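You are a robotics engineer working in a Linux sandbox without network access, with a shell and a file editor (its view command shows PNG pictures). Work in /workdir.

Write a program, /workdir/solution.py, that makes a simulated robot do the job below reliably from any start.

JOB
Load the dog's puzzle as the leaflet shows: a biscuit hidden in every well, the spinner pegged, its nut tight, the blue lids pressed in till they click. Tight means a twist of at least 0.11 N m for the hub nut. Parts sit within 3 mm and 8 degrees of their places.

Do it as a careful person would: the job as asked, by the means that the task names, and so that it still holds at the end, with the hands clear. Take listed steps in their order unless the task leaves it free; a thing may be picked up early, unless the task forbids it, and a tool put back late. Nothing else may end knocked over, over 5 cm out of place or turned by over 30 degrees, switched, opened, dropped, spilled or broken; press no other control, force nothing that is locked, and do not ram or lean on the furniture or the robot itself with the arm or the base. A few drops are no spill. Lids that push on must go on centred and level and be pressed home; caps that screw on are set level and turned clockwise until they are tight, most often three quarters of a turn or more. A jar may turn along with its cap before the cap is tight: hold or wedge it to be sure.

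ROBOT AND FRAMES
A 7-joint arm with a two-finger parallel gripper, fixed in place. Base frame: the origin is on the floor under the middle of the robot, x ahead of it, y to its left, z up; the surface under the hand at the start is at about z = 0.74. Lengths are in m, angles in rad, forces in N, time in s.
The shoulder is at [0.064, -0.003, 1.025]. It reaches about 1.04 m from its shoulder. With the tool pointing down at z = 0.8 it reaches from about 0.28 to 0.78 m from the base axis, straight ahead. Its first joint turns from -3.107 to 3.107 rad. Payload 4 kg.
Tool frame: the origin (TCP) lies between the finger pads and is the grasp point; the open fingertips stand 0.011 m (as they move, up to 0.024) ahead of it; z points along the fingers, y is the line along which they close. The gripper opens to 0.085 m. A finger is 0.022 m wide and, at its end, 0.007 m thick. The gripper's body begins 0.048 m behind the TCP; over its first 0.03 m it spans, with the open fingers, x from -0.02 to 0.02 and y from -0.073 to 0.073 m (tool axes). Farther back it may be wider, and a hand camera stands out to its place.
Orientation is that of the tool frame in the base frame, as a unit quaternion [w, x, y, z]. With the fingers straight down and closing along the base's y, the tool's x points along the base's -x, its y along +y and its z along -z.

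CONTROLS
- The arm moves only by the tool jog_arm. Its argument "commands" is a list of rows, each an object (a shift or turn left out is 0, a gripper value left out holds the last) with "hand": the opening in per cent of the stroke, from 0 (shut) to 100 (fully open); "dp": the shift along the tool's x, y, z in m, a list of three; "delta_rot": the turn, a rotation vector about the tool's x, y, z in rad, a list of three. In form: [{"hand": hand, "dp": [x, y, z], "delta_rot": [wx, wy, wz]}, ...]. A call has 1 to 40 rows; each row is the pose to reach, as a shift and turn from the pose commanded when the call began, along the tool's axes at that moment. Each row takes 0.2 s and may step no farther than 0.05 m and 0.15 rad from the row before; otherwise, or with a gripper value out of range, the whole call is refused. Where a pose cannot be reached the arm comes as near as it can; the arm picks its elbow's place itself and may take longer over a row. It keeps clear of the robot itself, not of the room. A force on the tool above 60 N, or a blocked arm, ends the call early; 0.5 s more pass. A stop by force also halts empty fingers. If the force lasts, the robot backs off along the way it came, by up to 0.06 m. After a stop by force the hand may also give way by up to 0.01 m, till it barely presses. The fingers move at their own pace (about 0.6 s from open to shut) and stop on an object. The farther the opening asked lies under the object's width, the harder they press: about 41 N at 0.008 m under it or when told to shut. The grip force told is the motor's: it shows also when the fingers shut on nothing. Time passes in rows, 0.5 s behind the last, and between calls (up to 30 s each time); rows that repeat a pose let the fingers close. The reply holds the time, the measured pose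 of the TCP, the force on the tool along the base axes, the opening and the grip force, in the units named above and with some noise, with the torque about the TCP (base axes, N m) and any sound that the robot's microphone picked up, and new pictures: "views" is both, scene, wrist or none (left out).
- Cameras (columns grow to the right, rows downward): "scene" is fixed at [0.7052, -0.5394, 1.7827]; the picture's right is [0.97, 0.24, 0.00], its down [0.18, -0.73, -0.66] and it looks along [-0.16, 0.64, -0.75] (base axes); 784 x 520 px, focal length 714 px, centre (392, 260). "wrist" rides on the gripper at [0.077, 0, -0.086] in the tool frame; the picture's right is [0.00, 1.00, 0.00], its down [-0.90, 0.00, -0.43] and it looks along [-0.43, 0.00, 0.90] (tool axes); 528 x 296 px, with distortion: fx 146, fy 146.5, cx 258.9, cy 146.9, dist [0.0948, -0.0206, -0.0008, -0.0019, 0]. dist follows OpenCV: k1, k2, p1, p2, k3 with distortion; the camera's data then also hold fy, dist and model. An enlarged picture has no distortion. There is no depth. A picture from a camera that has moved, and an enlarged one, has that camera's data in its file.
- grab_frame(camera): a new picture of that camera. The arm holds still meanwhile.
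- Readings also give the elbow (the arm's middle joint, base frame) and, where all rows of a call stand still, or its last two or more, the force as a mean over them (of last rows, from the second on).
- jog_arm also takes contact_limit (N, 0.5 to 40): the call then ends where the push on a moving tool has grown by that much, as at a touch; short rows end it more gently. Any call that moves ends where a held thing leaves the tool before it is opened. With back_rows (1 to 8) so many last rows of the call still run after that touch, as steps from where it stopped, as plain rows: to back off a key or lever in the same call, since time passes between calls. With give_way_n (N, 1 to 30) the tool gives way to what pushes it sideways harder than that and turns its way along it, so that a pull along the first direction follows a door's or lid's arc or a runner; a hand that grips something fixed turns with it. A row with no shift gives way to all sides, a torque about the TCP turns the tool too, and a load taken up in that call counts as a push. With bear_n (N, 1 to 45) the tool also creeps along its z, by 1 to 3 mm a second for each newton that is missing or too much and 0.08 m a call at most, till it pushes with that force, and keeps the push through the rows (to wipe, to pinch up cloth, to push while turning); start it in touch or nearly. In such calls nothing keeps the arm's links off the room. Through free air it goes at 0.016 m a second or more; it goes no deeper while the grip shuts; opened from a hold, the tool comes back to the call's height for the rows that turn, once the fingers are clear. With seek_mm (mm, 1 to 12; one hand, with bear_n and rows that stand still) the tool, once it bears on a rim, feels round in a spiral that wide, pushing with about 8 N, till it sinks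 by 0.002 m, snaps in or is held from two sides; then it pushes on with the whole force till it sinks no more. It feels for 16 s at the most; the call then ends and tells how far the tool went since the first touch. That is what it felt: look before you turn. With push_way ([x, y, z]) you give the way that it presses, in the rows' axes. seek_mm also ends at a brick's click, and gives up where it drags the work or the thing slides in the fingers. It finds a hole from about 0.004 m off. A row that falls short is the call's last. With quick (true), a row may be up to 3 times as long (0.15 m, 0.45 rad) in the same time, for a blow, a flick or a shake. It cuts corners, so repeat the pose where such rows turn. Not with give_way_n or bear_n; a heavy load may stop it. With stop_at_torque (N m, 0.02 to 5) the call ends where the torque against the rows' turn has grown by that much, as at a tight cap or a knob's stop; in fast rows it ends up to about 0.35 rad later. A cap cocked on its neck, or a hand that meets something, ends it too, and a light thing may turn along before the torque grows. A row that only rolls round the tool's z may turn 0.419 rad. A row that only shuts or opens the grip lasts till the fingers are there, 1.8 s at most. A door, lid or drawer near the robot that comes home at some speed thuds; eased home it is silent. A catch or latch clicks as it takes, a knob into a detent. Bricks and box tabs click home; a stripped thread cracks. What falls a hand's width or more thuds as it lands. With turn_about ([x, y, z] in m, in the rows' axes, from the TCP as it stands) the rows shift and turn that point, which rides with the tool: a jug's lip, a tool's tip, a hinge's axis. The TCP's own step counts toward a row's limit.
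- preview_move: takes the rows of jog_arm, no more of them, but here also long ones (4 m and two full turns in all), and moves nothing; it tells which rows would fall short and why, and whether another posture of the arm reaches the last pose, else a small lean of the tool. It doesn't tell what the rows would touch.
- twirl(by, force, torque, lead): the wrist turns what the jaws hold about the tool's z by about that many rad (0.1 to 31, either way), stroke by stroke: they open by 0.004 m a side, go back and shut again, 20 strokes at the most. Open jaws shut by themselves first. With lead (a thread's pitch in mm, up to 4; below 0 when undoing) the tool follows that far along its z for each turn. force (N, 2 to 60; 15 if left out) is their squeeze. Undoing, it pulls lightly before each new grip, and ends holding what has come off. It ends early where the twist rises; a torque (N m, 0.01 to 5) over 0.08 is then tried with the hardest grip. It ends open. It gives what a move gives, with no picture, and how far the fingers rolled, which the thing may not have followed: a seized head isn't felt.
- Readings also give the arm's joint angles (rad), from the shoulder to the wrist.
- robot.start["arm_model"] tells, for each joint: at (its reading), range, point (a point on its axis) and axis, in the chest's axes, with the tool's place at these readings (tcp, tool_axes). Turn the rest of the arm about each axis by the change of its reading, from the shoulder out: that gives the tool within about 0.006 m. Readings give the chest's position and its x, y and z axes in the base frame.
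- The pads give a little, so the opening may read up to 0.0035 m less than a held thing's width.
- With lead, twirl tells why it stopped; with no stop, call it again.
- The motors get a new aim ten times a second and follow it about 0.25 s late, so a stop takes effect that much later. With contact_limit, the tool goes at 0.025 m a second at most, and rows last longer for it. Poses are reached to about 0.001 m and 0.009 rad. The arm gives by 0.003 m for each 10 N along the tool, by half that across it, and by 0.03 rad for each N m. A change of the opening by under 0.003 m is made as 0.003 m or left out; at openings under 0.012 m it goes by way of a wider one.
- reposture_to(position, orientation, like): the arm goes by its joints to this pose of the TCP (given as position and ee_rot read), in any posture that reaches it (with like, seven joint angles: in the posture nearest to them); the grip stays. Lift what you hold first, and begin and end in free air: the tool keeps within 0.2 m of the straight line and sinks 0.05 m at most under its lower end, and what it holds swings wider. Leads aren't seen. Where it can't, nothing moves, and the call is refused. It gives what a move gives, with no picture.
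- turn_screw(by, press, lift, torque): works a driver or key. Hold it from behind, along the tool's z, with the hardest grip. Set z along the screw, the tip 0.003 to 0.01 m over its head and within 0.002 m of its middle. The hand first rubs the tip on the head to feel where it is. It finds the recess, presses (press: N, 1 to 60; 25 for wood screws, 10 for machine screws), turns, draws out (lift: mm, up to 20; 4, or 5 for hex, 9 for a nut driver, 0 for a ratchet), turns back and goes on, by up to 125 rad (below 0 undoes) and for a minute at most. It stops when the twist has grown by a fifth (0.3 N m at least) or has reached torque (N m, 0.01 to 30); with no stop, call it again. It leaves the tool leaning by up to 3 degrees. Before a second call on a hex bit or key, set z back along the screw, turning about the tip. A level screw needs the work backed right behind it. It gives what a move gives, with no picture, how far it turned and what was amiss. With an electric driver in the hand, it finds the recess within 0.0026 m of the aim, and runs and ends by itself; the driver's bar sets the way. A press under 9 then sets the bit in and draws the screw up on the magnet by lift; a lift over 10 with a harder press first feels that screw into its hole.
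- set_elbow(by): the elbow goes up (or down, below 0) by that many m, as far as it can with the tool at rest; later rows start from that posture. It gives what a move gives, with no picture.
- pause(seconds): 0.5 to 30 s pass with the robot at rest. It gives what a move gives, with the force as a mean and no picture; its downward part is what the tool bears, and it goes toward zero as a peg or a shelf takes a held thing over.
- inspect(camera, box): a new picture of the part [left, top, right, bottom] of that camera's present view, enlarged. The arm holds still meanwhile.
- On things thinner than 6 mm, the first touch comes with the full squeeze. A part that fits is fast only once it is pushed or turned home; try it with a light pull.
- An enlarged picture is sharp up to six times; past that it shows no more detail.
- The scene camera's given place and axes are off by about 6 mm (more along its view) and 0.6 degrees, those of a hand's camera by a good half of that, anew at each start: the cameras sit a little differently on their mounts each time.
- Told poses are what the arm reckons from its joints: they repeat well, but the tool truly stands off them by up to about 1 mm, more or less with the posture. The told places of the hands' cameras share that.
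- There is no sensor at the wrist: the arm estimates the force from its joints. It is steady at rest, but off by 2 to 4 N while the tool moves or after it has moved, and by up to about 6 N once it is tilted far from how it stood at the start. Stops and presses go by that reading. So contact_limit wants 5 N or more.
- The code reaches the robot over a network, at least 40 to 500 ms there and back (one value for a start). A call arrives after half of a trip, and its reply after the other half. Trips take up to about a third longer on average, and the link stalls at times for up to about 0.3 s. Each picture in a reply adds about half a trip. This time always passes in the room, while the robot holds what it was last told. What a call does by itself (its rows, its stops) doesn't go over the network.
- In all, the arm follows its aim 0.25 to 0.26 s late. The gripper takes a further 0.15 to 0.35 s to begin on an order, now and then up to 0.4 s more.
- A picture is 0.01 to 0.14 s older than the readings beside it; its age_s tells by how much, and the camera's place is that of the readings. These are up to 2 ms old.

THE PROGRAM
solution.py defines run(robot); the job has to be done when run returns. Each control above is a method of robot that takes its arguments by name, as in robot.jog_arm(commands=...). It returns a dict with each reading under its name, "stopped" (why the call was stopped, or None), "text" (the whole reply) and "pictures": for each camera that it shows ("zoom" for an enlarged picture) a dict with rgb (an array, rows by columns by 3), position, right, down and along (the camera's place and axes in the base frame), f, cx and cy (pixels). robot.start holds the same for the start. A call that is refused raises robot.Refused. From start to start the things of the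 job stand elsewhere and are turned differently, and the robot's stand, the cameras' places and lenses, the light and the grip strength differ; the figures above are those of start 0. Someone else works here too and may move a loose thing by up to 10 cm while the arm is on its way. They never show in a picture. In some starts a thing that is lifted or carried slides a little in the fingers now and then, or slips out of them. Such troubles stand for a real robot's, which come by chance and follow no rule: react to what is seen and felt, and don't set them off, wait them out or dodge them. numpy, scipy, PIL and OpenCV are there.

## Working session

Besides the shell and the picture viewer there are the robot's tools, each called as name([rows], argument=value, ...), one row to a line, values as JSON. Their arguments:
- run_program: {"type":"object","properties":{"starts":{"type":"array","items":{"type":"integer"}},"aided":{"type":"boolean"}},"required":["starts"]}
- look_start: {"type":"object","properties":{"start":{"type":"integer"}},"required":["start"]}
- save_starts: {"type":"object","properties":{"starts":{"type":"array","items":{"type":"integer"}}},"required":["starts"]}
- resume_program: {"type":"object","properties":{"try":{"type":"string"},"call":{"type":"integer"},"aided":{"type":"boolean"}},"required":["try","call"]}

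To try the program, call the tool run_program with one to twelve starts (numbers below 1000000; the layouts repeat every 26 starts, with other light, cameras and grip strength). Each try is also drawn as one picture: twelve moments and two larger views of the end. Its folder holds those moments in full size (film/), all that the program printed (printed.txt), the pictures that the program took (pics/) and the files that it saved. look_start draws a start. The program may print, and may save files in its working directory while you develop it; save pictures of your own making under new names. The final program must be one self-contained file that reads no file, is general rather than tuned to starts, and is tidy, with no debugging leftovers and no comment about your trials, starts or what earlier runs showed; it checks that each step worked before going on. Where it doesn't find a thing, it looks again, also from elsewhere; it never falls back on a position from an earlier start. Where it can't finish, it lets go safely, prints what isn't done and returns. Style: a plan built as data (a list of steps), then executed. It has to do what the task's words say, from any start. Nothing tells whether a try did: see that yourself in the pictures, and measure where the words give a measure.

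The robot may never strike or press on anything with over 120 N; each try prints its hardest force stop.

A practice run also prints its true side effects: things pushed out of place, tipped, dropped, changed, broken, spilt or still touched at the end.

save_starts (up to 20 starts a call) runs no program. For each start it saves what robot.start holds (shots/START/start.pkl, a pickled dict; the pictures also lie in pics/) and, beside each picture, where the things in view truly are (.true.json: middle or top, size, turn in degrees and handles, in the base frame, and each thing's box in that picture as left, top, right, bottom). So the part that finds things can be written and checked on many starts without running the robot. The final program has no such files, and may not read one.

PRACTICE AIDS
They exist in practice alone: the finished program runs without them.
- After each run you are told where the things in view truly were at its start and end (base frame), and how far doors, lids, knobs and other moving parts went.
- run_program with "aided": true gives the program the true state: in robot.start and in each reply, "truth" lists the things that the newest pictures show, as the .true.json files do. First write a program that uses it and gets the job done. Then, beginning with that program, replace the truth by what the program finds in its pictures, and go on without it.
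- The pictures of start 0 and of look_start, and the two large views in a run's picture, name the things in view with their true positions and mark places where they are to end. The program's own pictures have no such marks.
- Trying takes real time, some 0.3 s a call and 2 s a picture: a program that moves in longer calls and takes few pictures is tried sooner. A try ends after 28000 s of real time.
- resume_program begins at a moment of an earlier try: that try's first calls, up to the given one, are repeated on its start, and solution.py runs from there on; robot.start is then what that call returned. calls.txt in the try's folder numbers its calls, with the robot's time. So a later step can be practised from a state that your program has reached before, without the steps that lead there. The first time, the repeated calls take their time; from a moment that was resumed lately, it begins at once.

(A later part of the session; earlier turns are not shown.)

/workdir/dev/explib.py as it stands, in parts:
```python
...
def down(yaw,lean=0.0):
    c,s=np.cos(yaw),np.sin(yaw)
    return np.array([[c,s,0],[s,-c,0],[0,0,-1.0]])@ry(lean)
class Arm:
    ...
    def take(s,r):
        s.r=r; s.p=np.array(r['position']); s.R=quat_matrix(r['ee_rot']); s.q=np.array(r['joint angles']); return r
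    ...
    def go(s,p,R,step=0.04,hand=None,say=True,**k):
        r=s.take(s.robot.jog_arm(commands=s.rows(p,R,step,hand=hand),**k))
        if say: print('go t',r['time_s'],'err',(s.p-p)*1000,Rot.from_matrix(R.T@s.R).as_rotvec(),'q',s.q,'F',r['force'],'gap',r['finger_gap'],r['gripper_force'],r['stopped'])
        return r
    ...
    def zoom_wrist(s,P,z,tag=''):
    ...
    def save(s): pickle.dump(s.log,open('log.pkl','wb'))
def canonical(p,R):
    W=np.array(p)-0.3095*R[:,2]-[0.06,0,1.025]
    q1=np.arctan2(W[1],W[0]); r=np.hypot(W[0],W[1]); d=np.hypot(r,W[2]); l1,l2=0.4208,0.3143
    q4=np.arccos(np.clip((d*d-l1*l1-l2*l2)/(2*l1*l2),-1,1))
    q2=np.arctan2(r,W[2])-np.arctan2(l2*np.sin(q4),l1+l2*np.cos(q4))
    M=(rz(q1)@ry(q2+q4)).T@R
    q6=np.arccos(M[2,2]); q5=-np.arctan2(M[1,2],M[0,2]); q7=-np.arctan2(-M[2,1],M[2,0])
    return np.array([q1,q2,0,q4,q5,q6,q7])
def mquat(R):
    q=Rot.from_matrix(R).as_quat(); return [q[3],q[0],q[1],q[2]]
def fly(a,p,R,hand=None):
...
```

```bash
cd /workdir; grep -v '^$' runs/007_start1/printed.txt | sed -n 1,24p | cut -c1-220; python3 - <<'E'
import pickle,numpy as np,cv2
L=pickle.load(open('/workdir/runs/007_start1/log.pkl','rb'))
print([l['tag'] for l in L])
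ims=[l['pic']['rgb'][...,::-1] for l in L if l['tag'] in('spinner lid','hub nut','lock peg','square slider','pop lid','dog biscuit')]
cv2.imwrite('/workdir/pics/a.png',np.vstack([np.hstack(ims[i:i+3]) for i in range(0,len(ims),3)]))
ims=[l['pic']['rgb'][...,::-1] for l in L if l['tag'] in('survey','finger')]+[l['pic']['rgb'][...,::-1] for l in L if l['tag']=='board'][:7]
cv2.imwrite('/workdir/pics/b.png',np.vstack([np.hstack(ims[i:i+3]) for i in range(0,len(ims),3)]))
E
```

```text
time_s: 5.0
position: [0.4533, 0.1497, 1.0703]
ee_rot: [0.0, 0.381, 0.925, -0.001]
force: [3.4, 1.7, 1.0]
torque: [-0.27, 0.46, 0.08]
finger_gap: 0.0853
gripper_force: 0.1
joint angles: [0.339, 0.269, -0.031, 1.464, 0.01, 1.41, 1.988]
elbow: [0.1668, 0.0319, 1.431]
chest position: [0.0001, 0.0, 1.0249]
chest axes: [[1.0, 0.0, 0.0], [0.0, 1.0, 0.0], [0.0, 0.0, 1.0]]
fly [-0.4097 -0.5526 -0.4   ] [-4.4589 -0.3333 -2.9426] [ 0.335  0.264 -0.033  1.473  0.007  1.401  1.998] [ 0.3635  0.2658  0.      1.4696 -0.      1.4061  2.    ] None
fly [-0.3097 -0.7526 -0.4   ] [ 0.      0.     -1.8822] [ 0.436  0.262  0.105  1.475 -0.028  1.405  1.033] [ 0.3635  0.2658  0.      1.4696 -0.      1.4061  1.    ] None
fly [-0.2097 -0.3526 -0.1   ] [ 1.606   2.3293 -2.6219] [ 0.539  0.262  0.241  1.478 -0.065  1.407  0.072] [ 0.3635  0.2658  0.      1.4696 -0.      1.4061 -0.    ] None
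fly [-0.2097 -0.2526 -0.2   ] [ 5.0495  2.5469 -6.2503] [ 0.681  0.265  0.429  1.489 -0.112  1.403 -0.876] [ 0.3635  0.2658  0.      1.4696 -0.      1.4061 -1.    ] None
fly [-0.4097 -0.6526 -0.6   ] [-0.0928 -2.826  -3.4621] [ 0.787  0.281  0.585  1.489 -0.161  1.417 -1.831] [ 0.3635  0.2658  0.      1.4696 -0.      1.4061 -2.    ] None
hand 100 20.6 0.0853 0.0 [4.3, 1.7, 0.5]
hand 60 22.3 0.0511 0.1 [4.2, 1.7, 0.7]
hand 30 24.0 0.0252 0.1 [4.3, 1.8, 0.6]
hand 100 26.1 0.085 0.1 [4.2, 1.6, 0.6]
fly [ 0.2  0.7 -0.7] [ 1.4474 -6.1594 -3.1714] [ 0.648  0.86   0.59   1.218 -0.475  1.192 -2.084] [ 0.3635  0.8153  0.      1.1961 -0.      1.1302 -2.4   ] None
fly [-0.3605  0.4672 -0.2   ] [ 1.6851 -1.0759 -3.168 ] [ 0.572  0.684  0.403  1.223 -0.262  1.283 -1.309] [ 0.3635  0.6695  0.      1.2099 -0.      1.2622 -1.5   ] None
fly [-0.2351  0.7573 -0.2   ] [ 7.8425 -2.54   -0.4109] [ 0.447  0.579  0.138  1.595 -0.099  0.972 -0.41 ] [ 0.3635  0.5812  0.      1.5886 -0.      0.9718 -0.5   ] None
fly [-0.0281  0.3458 -0.4   ] [ 2.5745  1.4125 -1.9897] [ 0.14   0.422 -0.195  1.847 -0.082  0.552  0.422] [ 0.287   0.4107  0.      1.8501 -0.2372  0.5663  0.5568] None
['scene', 'survey', 'survey', 'survey', 'survey', 'survey', 'finger', 'finger', 'finger', 'board', 'board', 'board', 'board', 'board', 'board', 'board', 'board', 'board', 'board', 'board', 'board', 'board', 'board', 'board', 'board', 'board', 'board', 'spinner lid', 'spinner lid', 'spinner lid', 'hub nut', 'hub nut', 'hub nut', 'lock peg', 'lock peg', 'lock peg', 'square slider', 'square slider', 'square slider', 'pop lid', 'pop lid', 'pop lid', 'dog biscuit', 'dog biscuit', 'dog biscuit']
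```

View /workdir/pics/a.png

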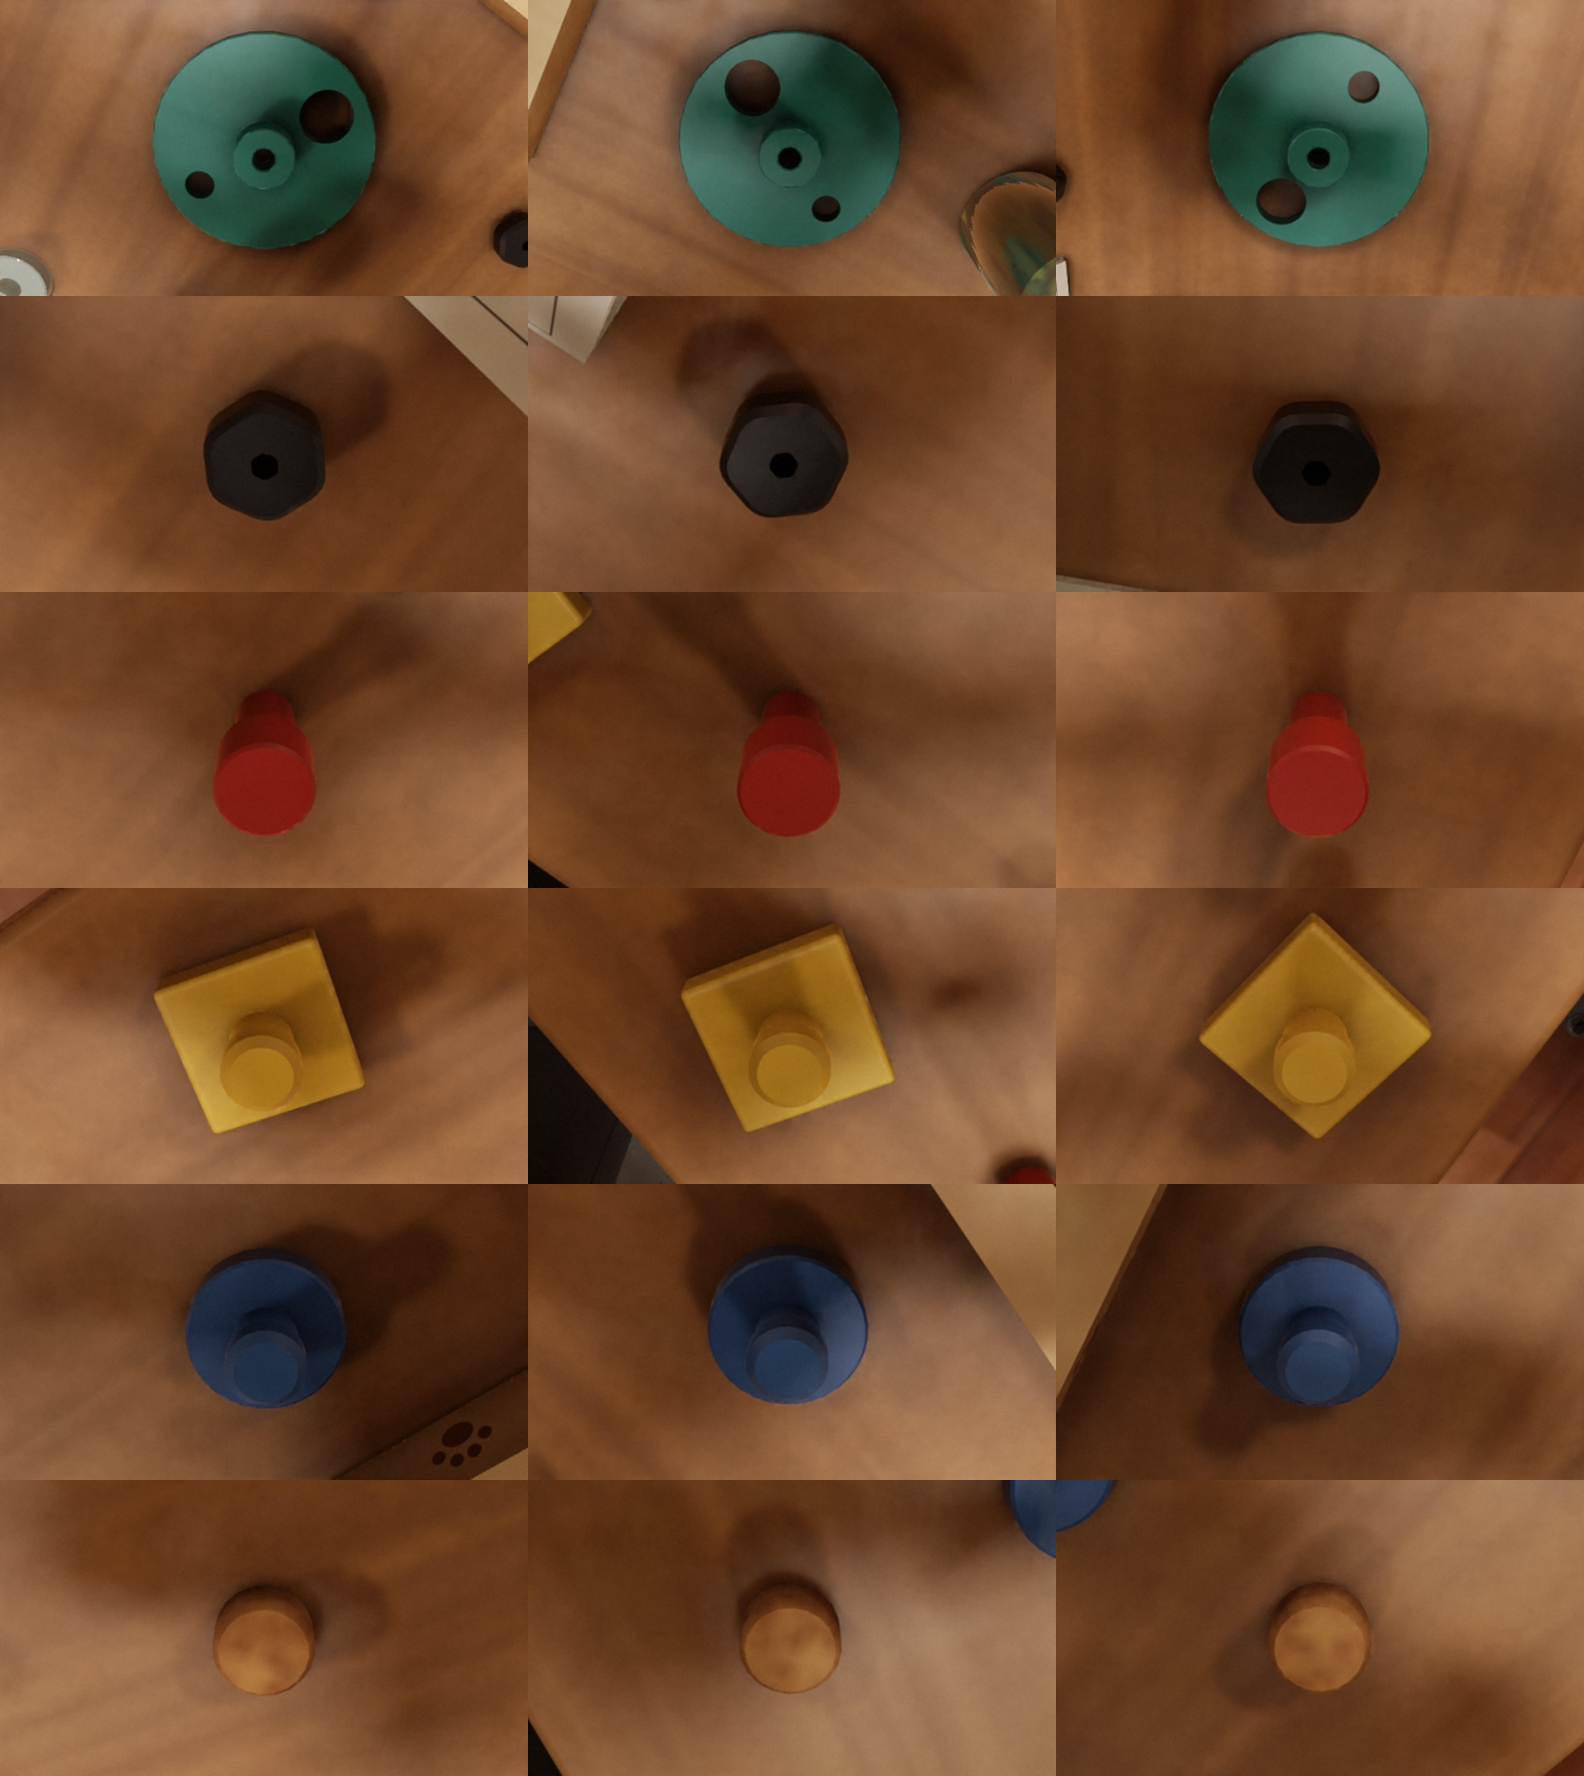

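View /workdir/pics/b.png

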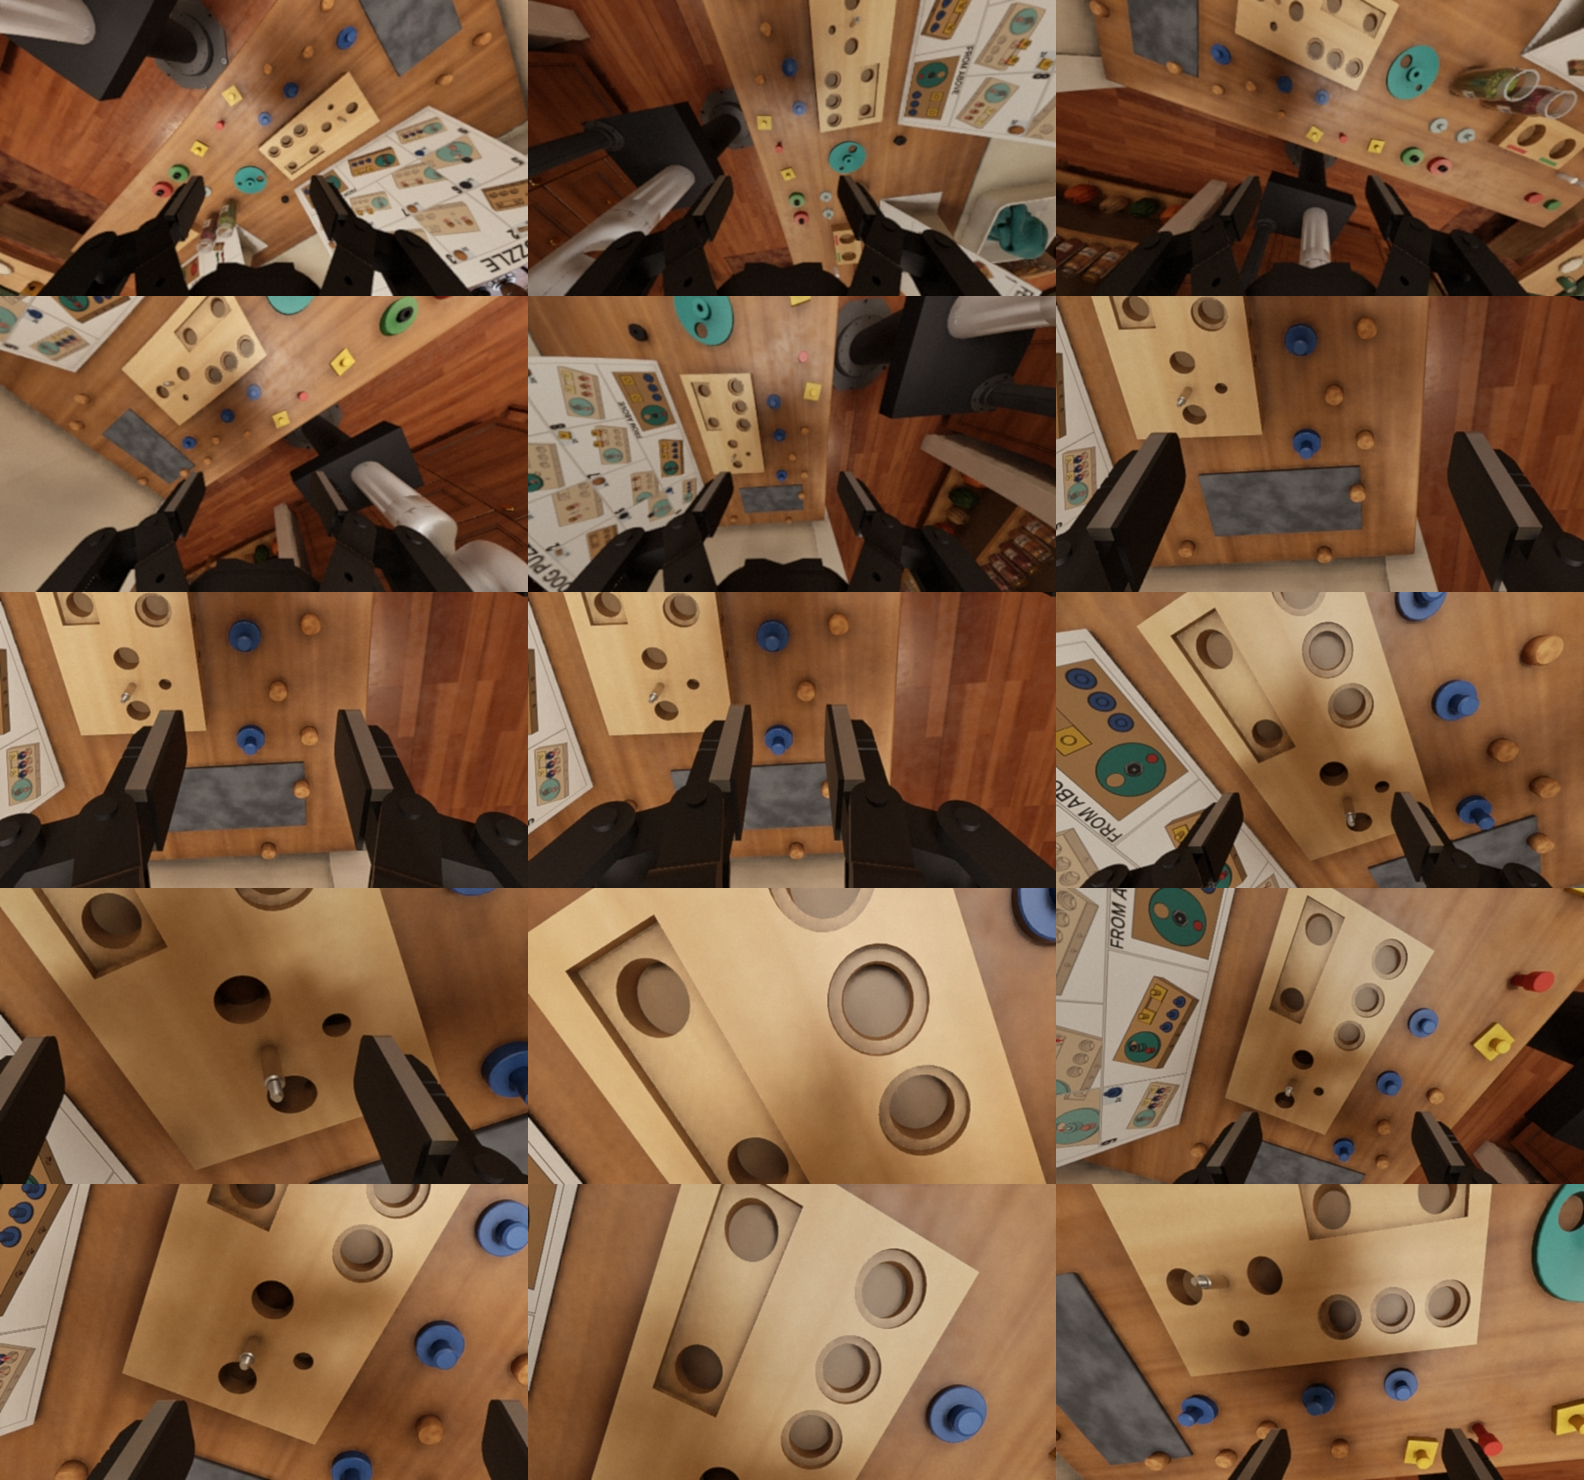

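```bash
cd /workdir; python3 - <<'E'
import pickle,numpy as np,cv2
L=pickle.load(open('/workdir/runs/007_start15/log.pkl','rb'))
B=[l for l in L if l['tag']=='board']
ims=[]
a=np.radians(-46); 
for l in (B[3],B[15]):
    c=l['pic']
    X,Y=np.meshgrid((np.arange(1280)-640)*0.00025,-(np.arange(720)-360)*0.00025)
    P=np.stack([0.496+X*np.cos(a)-Y*np.sin(a),0.377+X*np.sin(a)+Y*np.cos(a),np.full_like(X,0.770)],-1)-c['position']
    z=P@c['along']; u=c['cx']+c['f']*(P@c['right'])/z; v=c['cy']+c['f']*(P@c['down'])/z
    m=cv2.remap(c['rgb'][...,::-1].copy(),u.astype('f4'),v.astype('f4'),cv2.INTER_CUBIC)
    for x in range(0,1280,40): cv2.line(m,(x,0),(x,719),(0,255,0) if x==640 else (255,255,255),1) if x%80==0 else None
    for y in range(40,720,80): cv2.line(m,(0,y),(1279,y),(0,255,0) if y==360 else (255,255,255),1)
    ims.append(m)
print(c.keys())
cv2.imwrite('/workdir/pics/a.png',np.vstack(ims))
E
```

```text
dict_keys(['position', 'right', 'down', 'along', 'f', 'cx', 'cy', 'age_s', 'rgb'])
```

View /workdir/pics/a.png

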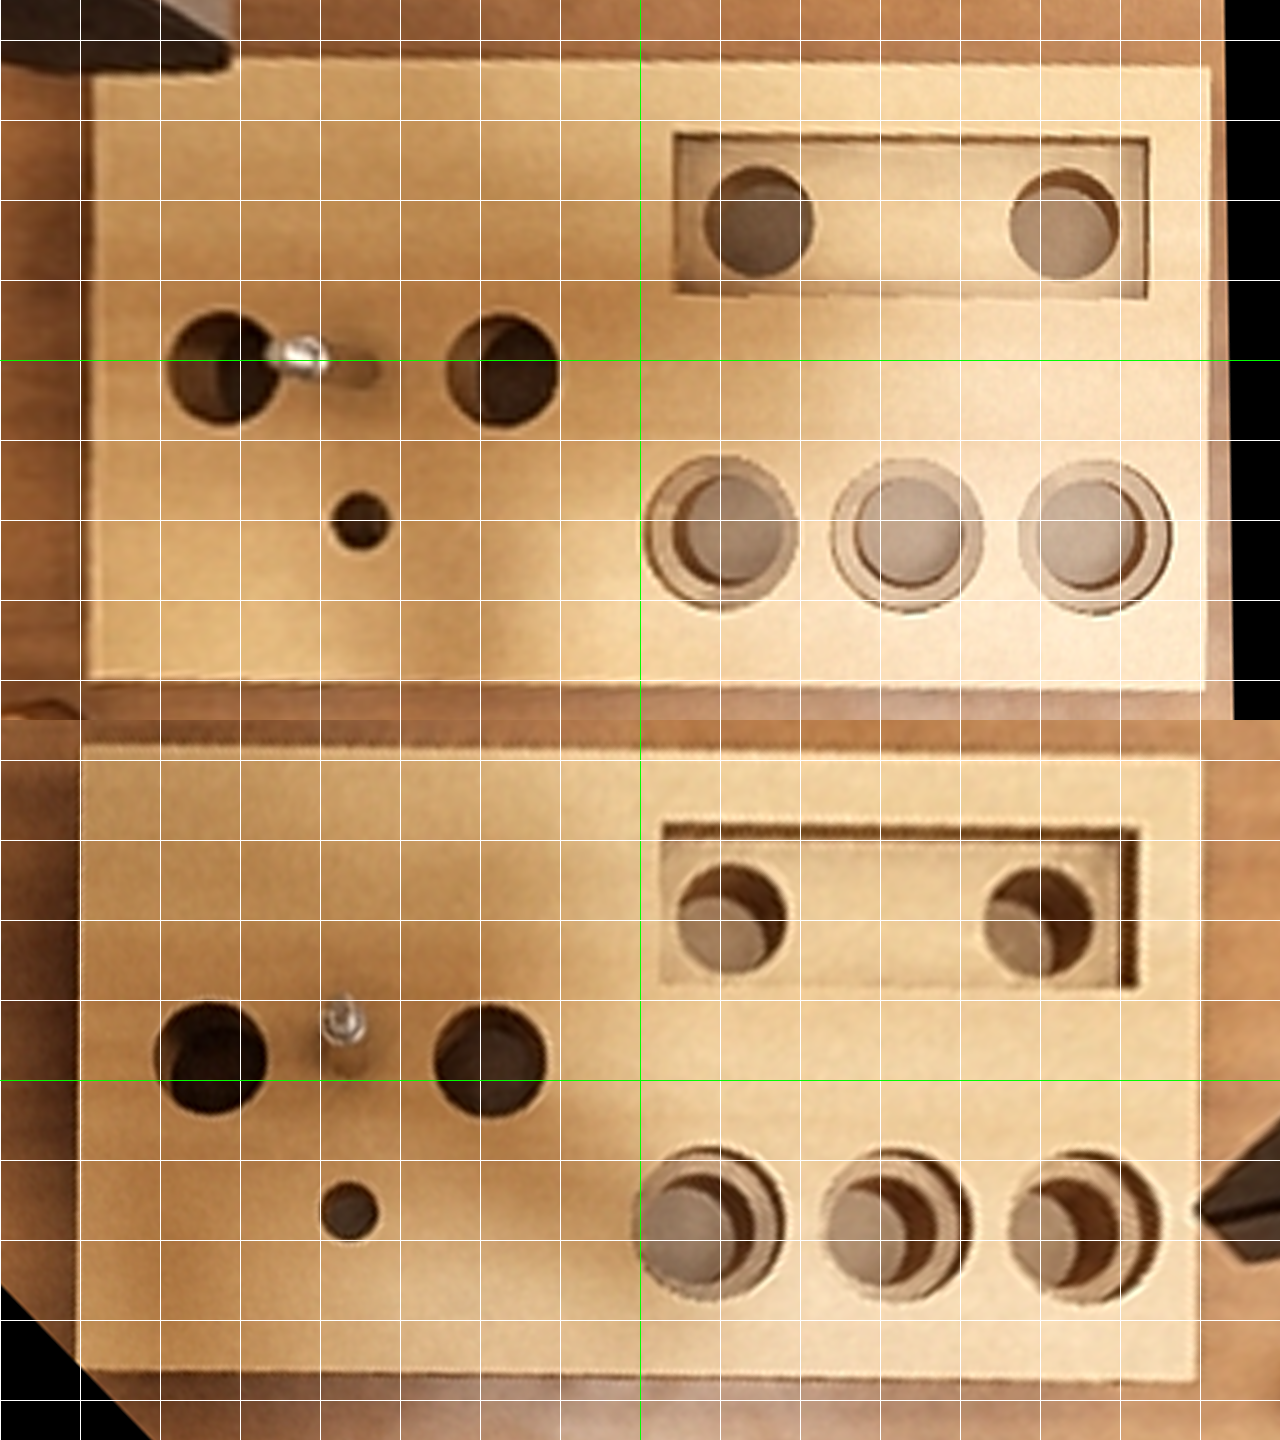

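```bash
cd /workdir; cat > dev/ba.py <<'E'
import pickle,sys,numpy as np,cv2
from scipy.spatial.transform import Rotation as Rot
from scipy.optimize import least_squares
from scipy.ndimage import map_coordinates
np.set_printoptions(precision=3,suppress=True,linewidth=200)
def rv(w): return cv2.Rodrigues(np.array(w,float))[0]
G0=dict(L=140,W=78,sx=-72,sy=0,sr=35,rw=14.3,py=-38,px=-72,rp=7.3,t0=6,t1=125,ty0=18,ty1=58.5,tw0=26.5,tw1=104.5,twy=38,td=6,rt=14.3,l0=18,l1=65,l2=112,ly=-40,rl=19.3,ld=6,ri=14.3)
def circle(c,r,n=36):
    a=np.arange(n)*2*np.pi/n; d=np.c_[np.cos(a),np.sin(a),0*a]
    return np.array(c)+r*d,d
def line(p,q,out,n):
    t=(np.arange(n)+1)/(n+1)
    return np.array(p)+np.outer(t,np.array(q)-p),np.tile(out,(n,1))
def board(g):
    E=[]
    L,W=g['L'],g['W']
    E+=[line([-L,W,0],[L,W,0],[0,-1,0],40),line([-L,-W,0],[L,-W,0],[0,1,0],40),line([L,-W,0],[L,W,0],[-1,0,0],24),line([-L,-W,0],[-L,W,0],[1,0,0],24)]
    E+=[circle([g['sx']+s*g['sr'],g['sy'],0],g['rw']) for s in (-1,1)]+[circle([g['px'],g['py'],0],g['rp'],24)]
    E+=[line([g['t0'],g['ty0'],0],[g['t1'],g['ty0'],0],[0,-1,0],24),line([g['t0'],g['ty1'],0],[g['t1'],g['ty1'],0],[0,1,0],24),line([g['t0'],g['ty0'],0],[g['t0'],g['ty1'],0],[-1,0,0],12),line([g['t1'],g['ty0'],0],[g['t1'],g['ty1'],0],[1,0,0],12)]
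    E+=[circle([g[k],g['twy'],-g['td']],g['rt']) for k in('tw0','tw1')]
    E+=[circle([g[k],g['ly'],0],g['rl']) for k in('l0','l1','l2')]
    E+=[circle([g[k],g['ly'],-g['ld']],g['ri']) for k in('l0','l1','l2')]
    return np.vstack([e[0] for e in E])/1000,np.vstack([e[1] for e in E]).astype(float)
def project(c,cal,P):
    M=np.array([c['right'],c['down'],c['along']])
    Q=((P-c['position'])@M.T-cal[:3]/1000)@rv(cal[3:6]/1000)
    s=1+(cal[6]/1000 if len(cal)>6 else 0); sy=1+(cal[7]/1000 if len(cal)>7 else 0)
    return np.c_[c['cx']+c['f']*s*Q[:,0]/Q[:,2],c['cy']+c['f']*s*sy*Q[:,1]/Q[:,2]]
def place(x,P): return P@rv([x[4]/1000,x[5]/1000,0]).T@rv([0,0,x[3]/1000]).T+x[:3]/1000
def match(l,cal,x,P,N,rng):
    c=l['pic']
    if 'sig' not in l:
        l['sig']=cv2.GaussianBlur(c['rgb'].astype('f4')[...,1],(0,0),0.8)
    uv=project(c,cal,place(x,P)); T=np.c_[-N[:,1],N[:,0],N[:,2]]
    t=project(c,cal,place(x,P+T*1e-4))-uv; o=project(c,cal,place(x,P+N*1e-4))-uv
    n=np.c_[t[:,1],-t[:,0]]; n/=np.linalg.norm(n,axis=1)[:,None]; n*=np.sign((n*o).sum(1))[:,None]
    k=max(2.5,rng*np.median(np.linalg.norm(t,axis=1))*10)
    s=np.arange(-k,k+.01,0.5)
    S=uv[:,None]+s[None,:,None]*n[:,None]
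    prof=map_coordinates(l['sig'],[S[...,1],S[...,0]],order=1,cval=np.nan)
    g=np.nan_to_num(np.gradient(prof,axis=1)*2,nan=-99)
    i=np.argmax(g,1); j=np.clip(i,1,len(s)-2); r=np.arange(len(P))
    a,b,d=g[r,j-1],g[r,j],g[r,j+1]
    off=s[j]+0.5*np.clip(0.5*(a-d)/(a-2*b+d-1e-9),-1,1)
    ok=(i==j)&(b>3)&np.isfinite(prof).all(1)&(prof.max(1)>50)
    return ok,n,(n*uv).sum(1)+off
if __name__=='__main__':
  for run in sys.argv[1:]:
    L=[l for l in pickle.load(open(f'/workdir/runs/{run}/log.pkl','rb')) if l['tag']=='board']
    b=[t for l in L for t in l['truth'] if 'board' in t['name']][0]
    x=np.array([*np.array(b['centre'][:2])*1000,770,np.radians(b['yaw'])*1000,0,0]); cal=np.zeros(8); keys=list(G0); g=np.array([G0[k] for k in keys],float)
    for it,rng in enumerate((7,5,3,2,1.2,1,0.8,0.8)):
        P,N=board(dict(zip(keys,g)))
        ms=[match(l,cal,x,P,N,rng) for l in L]
        free=it>=3
        def res(v):
            P,_=board(dict(zip(keys,v[14:] if free else g))); W=place(v[:6],P)
            return np.concatenate([((project(l['pic'],v[6:14],W[ok])*n[ok]).sum(1)-t[ok]) for l,(ok,n,t) in zip(L,ms)]+[v[12:14]*(0.01 if free else 10)])
        v=np.r_[x,cal,g] if free else np.r_[x,cal]
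        o=least_squares(res,v,loss='cauchy',f_scale=max(0.4,rng*0.6),max_nfev=15); x,cal=o.x[:6],o.x[6:14]
        if free: g=o.x[14:]
    print(run,'x',x,'cal',cal,'mad',np.median(abs(o.fun)))
    print({k:round(float(v),2) for k,v in zip(keys,g)})
    P,N=board(dict(zip(keys,g)))
    for i in range(0,len(L),3):
        def res(v):
            W=place(x+np.r_[v,0,0],P)
            return np.concatenate([((project(l['pic'],cal,W[ok])*n[ok]).sum(1)-t[ok]) for l,(ok,n,t) in zip(L[i:i+3],ms[i:i+3])])
        o=least_squares(res,np.zeros(4),loss='cauchy',f_scale=0.4); print('  view',o.x,np.median(abs(o.fun)))
    pickle.dump((x,cal),open(f'/workdir/runs/{run}/cal.pkl','wb'))
E
time python3 dev/ba.py 007_start1 007_start15 007_start18
```

```text
007_start1 x [  612.561   208.951   775.635 -1591.344     1.053    -0.445] cal [ 1.234 -2.605  1.141 -3.609 -0.998  5.518 -2.707  0.958] mad 0.23333087184852275
{'L': 140.19, 'W': 78.2, 'sx': -72.06, 'sy': 0.03, 'sr': 34.94, 'rw': 14.21, 'py': -37.93, 'px': -72.12, 'rp': 7.29, 't0': 5.03, 't1': 124.81, 'ty0': 19.52, 'ty1': 60.3, 'tw0': 25.42, 'tw1': 104.5, 'twy': 40.0, 'td': 8.12, 'rt': 14.3, 'l0': 17.94, 'l1': 64.95, 'l2': 111.95, 'ly': -39.96, 'rl': 19.43, 'ld': 8.2, 'ri': 14.32}
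  view [-0.059 -0.033  0.048  0.587] 0.1428146625318618
  view [-0.026 -0.224 -0.085 -1.097] 0.14397169838765933
  view [-0.017  0.059 -0.151  0.607] 0.17569582636036785
  view [-0.189  0.323  0.074  0.691] 0.13783930682893697
  view [ 0.159  0.001  0.07  -0.201] 0.2266449752872859
  view [ 0.204 -0.048  0.001 -1.059] 0.16559189216997083
007_start15 x [ 498.402  376.27   776.089 -812.041   -0.83    -2.238] cal [-3.58   2.215 -5.957 -0.412 -2.827 -1.78   0.095 -0.277] mad 0.14360324315534712
{'L': 140.2, 'W': 78.15, 'sx': -72.02, 'sy': -0.0, 'sr': 35.04, 'rw': 14.34, 'py': -38.05, 'px': -72.02, 'rp': 7.43, 't0': 5.12, 't1': 124.95, 'ty0': 19.51, 'ty1': 60.38, 'tw0': 25.56, 'tw1': 104.61, 'twy': 40.01, 'td': 8.05, 'rt': 14.34, 'l0': 18.1, 'l1': 65.07, 'l2': 112.08, 'ly': -40.01, 'rl': 19.48, 'ld': 8.07, 'ri': 14.38}
  view [ 0.    -0.014 -0.031  0.211] 0.10973939290519041
  view [ 0.054 -0.037 -0.186  0.029] 0.12505774920707324
  view [-0.012 -0.008  0.034 -0.201] 0.13112183750146045
  view [-0.048  0.021  0.005  0.537] 0.1163874787603163
  view [-0.069 -0.003  0.167 -0.502] 0.17267006334432722
  view [ 0.111  0.124 -0.118 -0.473] 0.15369478231463063
007_start18 x [ 558.028  357.056  774.971 2527.967    0.386    0.243] cal [ 0.151  3.831  3.858 -0.068 -5.29   1.759  0.99  -0.234] mad 0.21668253536989823
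{'L': 139.96, 'W': 78.05, 'sx': -71.88, 'sy': 0.02, 'sr': 34.91, 'rw': 14.15, 'py': -37.83, 'px': -71.92, 'rp': 7.15, 't0': 5.09, 't1': 124.4, 'ty0': 19.58, 'ty1': 60.24, 'tw0': 25.38, 'tw1': 104.25, 'twy': 39.88, 'td': 7.95, 'rt': 14.17, 'l0': 17.93, 'l1': 64.79, 'l2': 111.72, 'ly': -39.86, 'rl': 19.25, 'ld': 8.11, 'ri': 14.21}
  view [ 0.055 -0.064  0.099 -0.212] 0.20994024401233702
  view [-0.066 -0.083  0.201 -0.074] 0.1815807483432792
  view [-0.001  0.003 -0.02  -0.054] 0.206058549674907
  view [-0.065  0.09  -0.181  0.124] 0.1729701628915663
  view [ 0.221 -0.038  0.189  0.094] 0.22580039008894914
  view [-0.065  0.008 -0.048 -0.145] 0.18613438689567374
real	0m6.956s
user	0m12.654s
sys	0m0.173s
```

```bash
cd /workdir; cat dev/explib.py > solution.py; cat >> solution.py <<'E'
def run(robot):
    a=Arm(robot)
    T=robot.start['truth']
    b=[t for t in T if 'board' in t['name']][0]
    B=np.array(b['centre']); B[2]=0.77
    az=np.arctan2(B[1],B[0]-0.06); out=np.array([np.cos(az),np.sin(az),0])
    home=B-0.17*out+[0,0,0.30]
    a.go(home,a.R,say=False)
    def rep(p,R):
        t=a.r['time_s']
        r=a.take(robot.reposture_to(position=list(map(float,p)),orientation=mquat(R),like=canonical(p,R).tolist())); a.cmd=(np.array(p),R)
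        print('rep',round(r['time_s']-t,1),(a.p-p)*1000,Rot.from_matrix(R.T@a.R).as_rotvec()*1000,a.q,canonical(p,R),r['stopped'])
        a.take(robot.pause(seconds=0.5)); print('   ',(a.p-p)*1000)
    rep(home,down(az+2.0))
    ex=np.array([np.cos(np.radians(b['yaw'])),np.sin(np.radians(b['yaw'])),0])
    for y,lean,hh,back in ((-2.4,0,0.12,0.0),(-1.5,0,0.18,0.03),(-0.5,0.0,0.12,0.10),(0.3,0.35,0.15,0.08),(1.4,0,0.12,0.03),(2.4,0,0.17,0.03)):
        R=down(az+y,lean)
        rep(B-back*out+[0,0,hh],R)
        a.zoom_wrist(B,1.4,'board')
        for s in (-0.07,0.07):
            a.zoom_wrist(B+s*ex,2.8,'board')
    for name in ('stud','spinner lid','hub nut','lock peg','square slider','pop lid','dog biscuit'):
        if name=='stud': c={'centre':B-0.072*ex+[0,0,0.02]}
        else: c=min([t for t in T if t['name']==name],key=lambda t:-t['centre'][0]+abs(t['centre'][1]-0.2)*0.2)
        P=np.array(c['centre']); az=np.arctan2(P[1],P[0]-0.06); out=np.array([np.cos(az),np.sin(az),0])
        for y,lean,h in ((2.6,-0.6,0.075),(-2.6,-0.35,0.09)):
            R=down(az+y,lean); p=P+0.04*down(az+y)[:,0]+[0,0,h-0.01]
            rep(p+[0,0,0.1],R)
            fly(a,p,R)
            a.zoom_wrist(P,3.5 if name=='spinner lid' else 6,name)
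            a.log[-1]['thing']=c
            fly(a,p+[0,0,0.1],R)
    a.save()
    print('\n'*300+' '*2500)
E
```

```text
(no output)
```

run_program(starts=[15], aided=true)

```text
start 15: the program crashed; ended at 238 s after 94 calls; force stops 0; side effects: none; picture: runs/008_start15/film.png
truly, at the start (base frame, m): dog puzzle board middle [0.496, 0.377, 0.774], turned -46.0 degrees; dog biscuit middle [0.3, 0.435, 0.747], turned 131.0 degrees; dog biscuit middle [0.285, 0.562, 0.753], turned -32.0 degrees; dog biscuit middle [0.211, 0.307, 0.747], turned -122.0 degrees; dog biscuit middle [0.28, 0.227, 0.747], turned 148.0 degrees; dog biscuit middle [0.093, 0.536, 0.747], turned 158.0 degrees; dog biscuit middle [0.357, 0.625, 0.747], turned 147.0 degrees; dog biscuit middle [0.123, 0.418, 0.747], turned -116.0 degrees; spinner lid middle [0.704, 0.196, 0.752], turned -123.0 degrees; lock peg middle [0.577, 0.174, 0.761], turned -96.0 degrees; square slider middle [0.533, 0.115, 0.755], turned -58.0 degrees; square slider middle [0.301, 0.305, 0.755], turned 144.0 degrees; hub nut middle [0.402, 0.284, 0.748], turned -106.0 degrees; pop lid middle [0.435, 0.082, 0.755], turned 15.0 degrees; pop lid middle [0.474, 0.205, 0.755], turned 65.0 degrees; pop lid middle [0.62, 0.059, 0.755], turned 33.0 degrees
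truly, at the end (base frame, m): dog puzzle board middle [0.496, 0.377, 0.774], turned -46.0 degrees; dog biscuit middle [0.3, 0.435, 0.747], turned 131.0 degrees; dog biscuit middle [0.285, 0.562, 0.753], turned -32.0 degrees; dog biscuit middle [0.28, 0.227, 0.747], turned 148.0 degrees; dog biscuit middle [0.093, 0.536, 0.747], turned 158.0 degrees; dog biscuit middle [0.357, 0.625, 0.747], turned 147.0 degrees; spinner lid middle [0.704, 0.196, 0.752], turned -123.0 degrees; lock peg middle [0.577, 0.174, 0.761], turned -96.0 degrees; square slider middle [0.533, 0.115, 0.755], turned -58.0 degrees; square slider middle [0.301, 0.305, 0.755], turned 144.0 degrees; hub nut middle [0.402, 0.284, 0.748], turned -106.0 degrees; pop lid middle [0.435, 0.082, 0.755], turned 15.0 degrees; pop lid middle [0.474, 0.205, 0.755], turned 65.0 degrees; pop lid middle [0.62, 0.059, 0.755], turned 33.0 degrees; green jar lid middle [0.636, -0.043, 0.754], turned 45.0 degrees; glass weight middle [0.714, 0.028, 0.754], turned -45.0 degrees
 0.3168 0.     2.1706 1.105  0.5143 1.2974] None
rep 10.5 [-0.1661 -0.0661 -0.5   ] [-3.1293  3.2531 -0.3461] [ 0.068  0.307  0.049  1.955 -0.414  0.667 -2.086] [ 0.0331  0.3071  0.      1.9551 -0.3922  0.6555 -2.1089] None
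    [-0.1661 -0.0661 -0.4   ]
fly [-0.3661 -0.7661  0.1   ] [-3.1293  3.2531 -0.3461] [-0.054  0.511 -0.11   2.077 -0.553  0.347 -1.895] [ 0.0331  0.5061  0.      2.0816 -0.6937  0.3729 -1.7667] None
fly [-0.0661 -0.1661  0.2   ] [-3.1293  3.2531 -0.3461] [ 0.065  0.305  0.045  1.953 -0.412  0.667 -2.087] [ 0.0331  0.3071  0.      1.9551 -0.3922  0.6555 -2.1089] None
rep 11.3 [-0.4526  0.0847  0.    ] [2.1928 5.1392 3.4434] [ 0.379  0.443 -0.009  1.943  0.96   0.532  1.522] [0.3891 0.4431 0.     1.9474 0.9716 0.5266 1.5095] None
    [-0.5526  0.1847 -0.1   ]
fly [-0.1526 -0.1153  0.4   ] [2.1928 5.1392 3.4434] [0.693 0.686 0.438 2.037 1.246 0.169 1.089] [0.3891 0.6578 0.     2.0305 1.5292 0.4284 0.8866] None
fly [0.0474 0.1847 0.2   ] [-1.0767  1.6939  2.4104] [0.442 0.442 0.077 1.946 0.916 0.501 1.557] [0.3891 0.4431 0.     1.9474 0.9716 0.5266 1.5095] None
rep 11.8 [ 0.2264  0.2979 -0.1   ] [ 2.8458 -2.744  -5.1477] [-0.079  0.454 -0.016  1.717 -0.333  0.726 -2.199] [-0.0654  0.4547  0.      1.7155 -0.3421  0.7313 -2.2014] None
    [ 0.2264  0.2979 -0.1   ]
fly [-0.7736 -0.4021 -0.2   ] [ 3.6531 -0.9898  3.0577] [-0.119  0.62  -0.073  1.834 -0.424  0.454 -2.072] [-0.0654  0.6184  0.      1.8319 -0.5117  0.4752 -1.9972] None
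fly [-0.4736 -0.3021  0.1   ] [ 3.6531 -0.9898  3.0577] [-0.075  0.452 -0.01   1.719 -0.333  0.728 -2.208] [-0.0654  0.4547  0.      1.7155 -0.3421  0.7313 -2.2014] None
Traceback (most recent call last):
  File "solution.py", line 105, in run
    rep(p+[0,0,0.1],R)
    ~~~^^^^^^^^^^^^^^^
  File "solution.py", line 88, in rep
    r=a.take(robot.reposture_to(position=list(map(float,p)),orientation=mquat(R),like=canonical(p,R).tolist())); a.cmd=(np.array(p),R)
             ~~~~~~~~~~~~~~~~~~^^^^^^^^^^^^^^^^^^^^^^^^^^^^^^^^^^^^^^^^^^^^^^^^^^^^^^^^^^^^^^^^^^^^^^^^^^^^^^^
Refused: it found no way there; nothing moved
```

```bash
cd /workdir; grep -v '^$' runs/008_start15/printed.txt | sed -n 1,26p | cut -c1-200; python3 dev/ba.py 008_start15; python3 - <<'E'
import pickle,numpy as np,cv2
L=pickle.load(open('/workdir/runs/008_start15/log.pkl','rb'))
ims=[cv2.resize(l['pic']['rgb'][:,114:414,::-1] if l['tag']!='spinner lid' else cv2.resize(l['pic']['rgb'][:,50:478,::-1],(300,296)),None,fx=1.3,fy=1.3,interpolation=cv2.INTER_CUBIC) for l in L if l['tag']!='board']
ims+=[ims[0]*0]*2
cv2.imwrite('/workdir/pics/a.png',np.vstack([np.hstack(ims[i:i+4]) for i in range(0,len(ims),4)]))
E
```

```text
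rep 1.9 [-0.2064  0.5921  0.4   ] [0.4253 1.9539 2.6266] [ 0.723  0.234  0.017  1.511 -0.005  1.398  2.007] [ 0.713   0.2324  0.      1.5142 -0.      1.395   2.    ] None
    [-0.1064  0.4921  0.4   ]
rep 13.5 [ 0.  -0.2  0.1] [-2.9876 -2.659  -0.2322] [ 0.728  0.761  0.037  1.236 -0.031  1.147 -2.375] [ 0.713   0.7613  0.      1.2364 -0.      1.1439 -2.4   ] None
    [ 0.1 -0.2  0.3]
rep 4.4 [-0.007  -0.1779 -0.6   ] [ 2.9267 -3.3801 -1.1548] [ 0.71   0.634  0.002  1.276 -0.005  1.229 -1.492] [ 0.713   0.6357  0.      1.2728 -0.      1.2332 -1.5   ] None
    [-0.107  -0.0779 -0.5   ]
rep 4.7 [0.2433 0.3071 0.3   ] [ 2.2023 -1.777   2.4674] [ 0.693  0.555 -0.024  1.637  0.014  0.949 -0.511] [ 0.713   0.5535  0.      1.6406 -0.      0.9475 -0.5   ] None
    [0.2433 0.4071 0.    ]
rep 4.9 [0.4146 0.1257 0.3   ] [ 0.8073 -0.0717  2.2522] [ 0.614  0.384 -0.019  1.894 -0.234  0.55   0.56 ] [ 0.6337  0.3837  0.      1.8953 -0.2457  0.5491  0.5689] None
    [0.3146 0.3257 0.3   ]
rep 4.2 [-0.407   0.1221  0.    ] [0.     0.     0.7188] [0.712 0.695 0.    1.368 0.    1.079 1.401] [ 0.713   0.695   0.      1.3685 -0.      1.078   1.4   ] None
    [-0.307   0.1221  0.3   ]
rep 4.7 [ 0.393  -0.0779 -0.4   ] [-4.0277 -1.9423  3.359 ] [ 0.712  0.642  0.007  1.295 -0.007  1.201  2.407] [ 0.713   0.6442  0.      1.2909 -0.      1.2066  2.4   ] None
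    [ 0.293  -0.0779 -0.6   ]
rep 4.2 [-0.0276  0.3867  0.3   ] [ 4.0268  3.3256 -3.2474] [ 1.082  0.41  -0.038  1.848  0.827  0.62   1.698] [1.1125 0.407  0.     1.8576 0.8157 0.6004 1.7014] None
    [ 0.0724 -0.1133  0.1   ]
fly [ 0.0724 -0.6133 -0.2   ] [ 4.0268  3.3256 -3.2474] [1.223 0.595 0.161 1.965 1.138 0.37  1.292] [1.1125 0.5954 0.     1.9664 1.2678 0.4456 1.1838] None
fly [ 0.0724 -0.2133  0.1   ] [ 2.6991 -0.7364 -2.8354] [ 1.061  0.41  -0.066  1.854  0.853  0.623  1.676] [1.1125 0.407  0.     1.8576 0.8157 0.6004 1.7014] None
rep 12.2 [ 0.1214 -0.7223 -0.6   ] [ 2.5868  1.2853 -6.293 ] [ 0.681  0.436  0.016  1.616 -0.311  0.841 -2.244] [ 0.6726  0.4397  0.      1.6107 -0.3027  0.8436 -2.2608] None
    [ 0.1214 -0.6223 -0.7   ]
fly [-0.3786 -0.0223  0.1   ] [5.3572 2.412  0.5018] [ 0.654  0.578 -0.028  1.752 -0.384  0.574 -2.14 ] [ 0.6726  0.5787  0.      1.7522 -0.4181  0.5805 -2.1097] None
fly [-0.3786  0.0777  0.3   ] [5.3572 2.412  0.5018] [ 0.702  0.436  0.042  1.613 -0.321  0.846 -2.246] [ 0.6726  0.4397  0.      1.6107 -0.3027  0.8436 -2.2608] None
rep 12.5 [-0.2057  0.2531  0.1   ] [0.552  0.6657 3.4263] [ 0.487  0.641 -0.045  1.578  0.794  0.62   1.785] [0.518  0.6398 0.     1.5806 0.7605 0.6026 1.8075] None
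    [-0.2057  0.2531  0.2   ]
fly [-0.5057 -0.2469 -0.1   ] [0.552  0.6657 3.4263] [0.604 0.805 0.143 1.658 0.922 0.382 1.55 ] [0.518  0.8055 0.     1.6544 1.0906 0.4562 1.4273] None
fly [-0.4057  0.1531  0.3   ] [-1.3442  0.9003  4.013 ] [ 0.49   0.641 -0.042  1.578  0.791  0.618  1.787] [0.518  0.6398 0.     1.5806 0.7605 0.6026 1.8075] NoneTraceback (most recent call last):
  File "/workdir/dev/ba.py", line 49, in <module>
    L=[l for l in pickle.load(open(f'/workdir/runs/{run}/log.pkl','rb')) if l['tag']=='board']
                              ~~~~^^^^^^^^^^^^^^^^^^^^^^^^^^^^^^^^^^^^^
FileNotFoundError: [Errno 2] No such file or directory: '/workdir/runs/008_start15/log.pkl'
Traceback (most recent call last):
  File "<stdin>", line 2, in <module>
FileNotFoundError: [Errno 2] No such file or directory: '/workdir/runs/008_start15/log.pkl'
```

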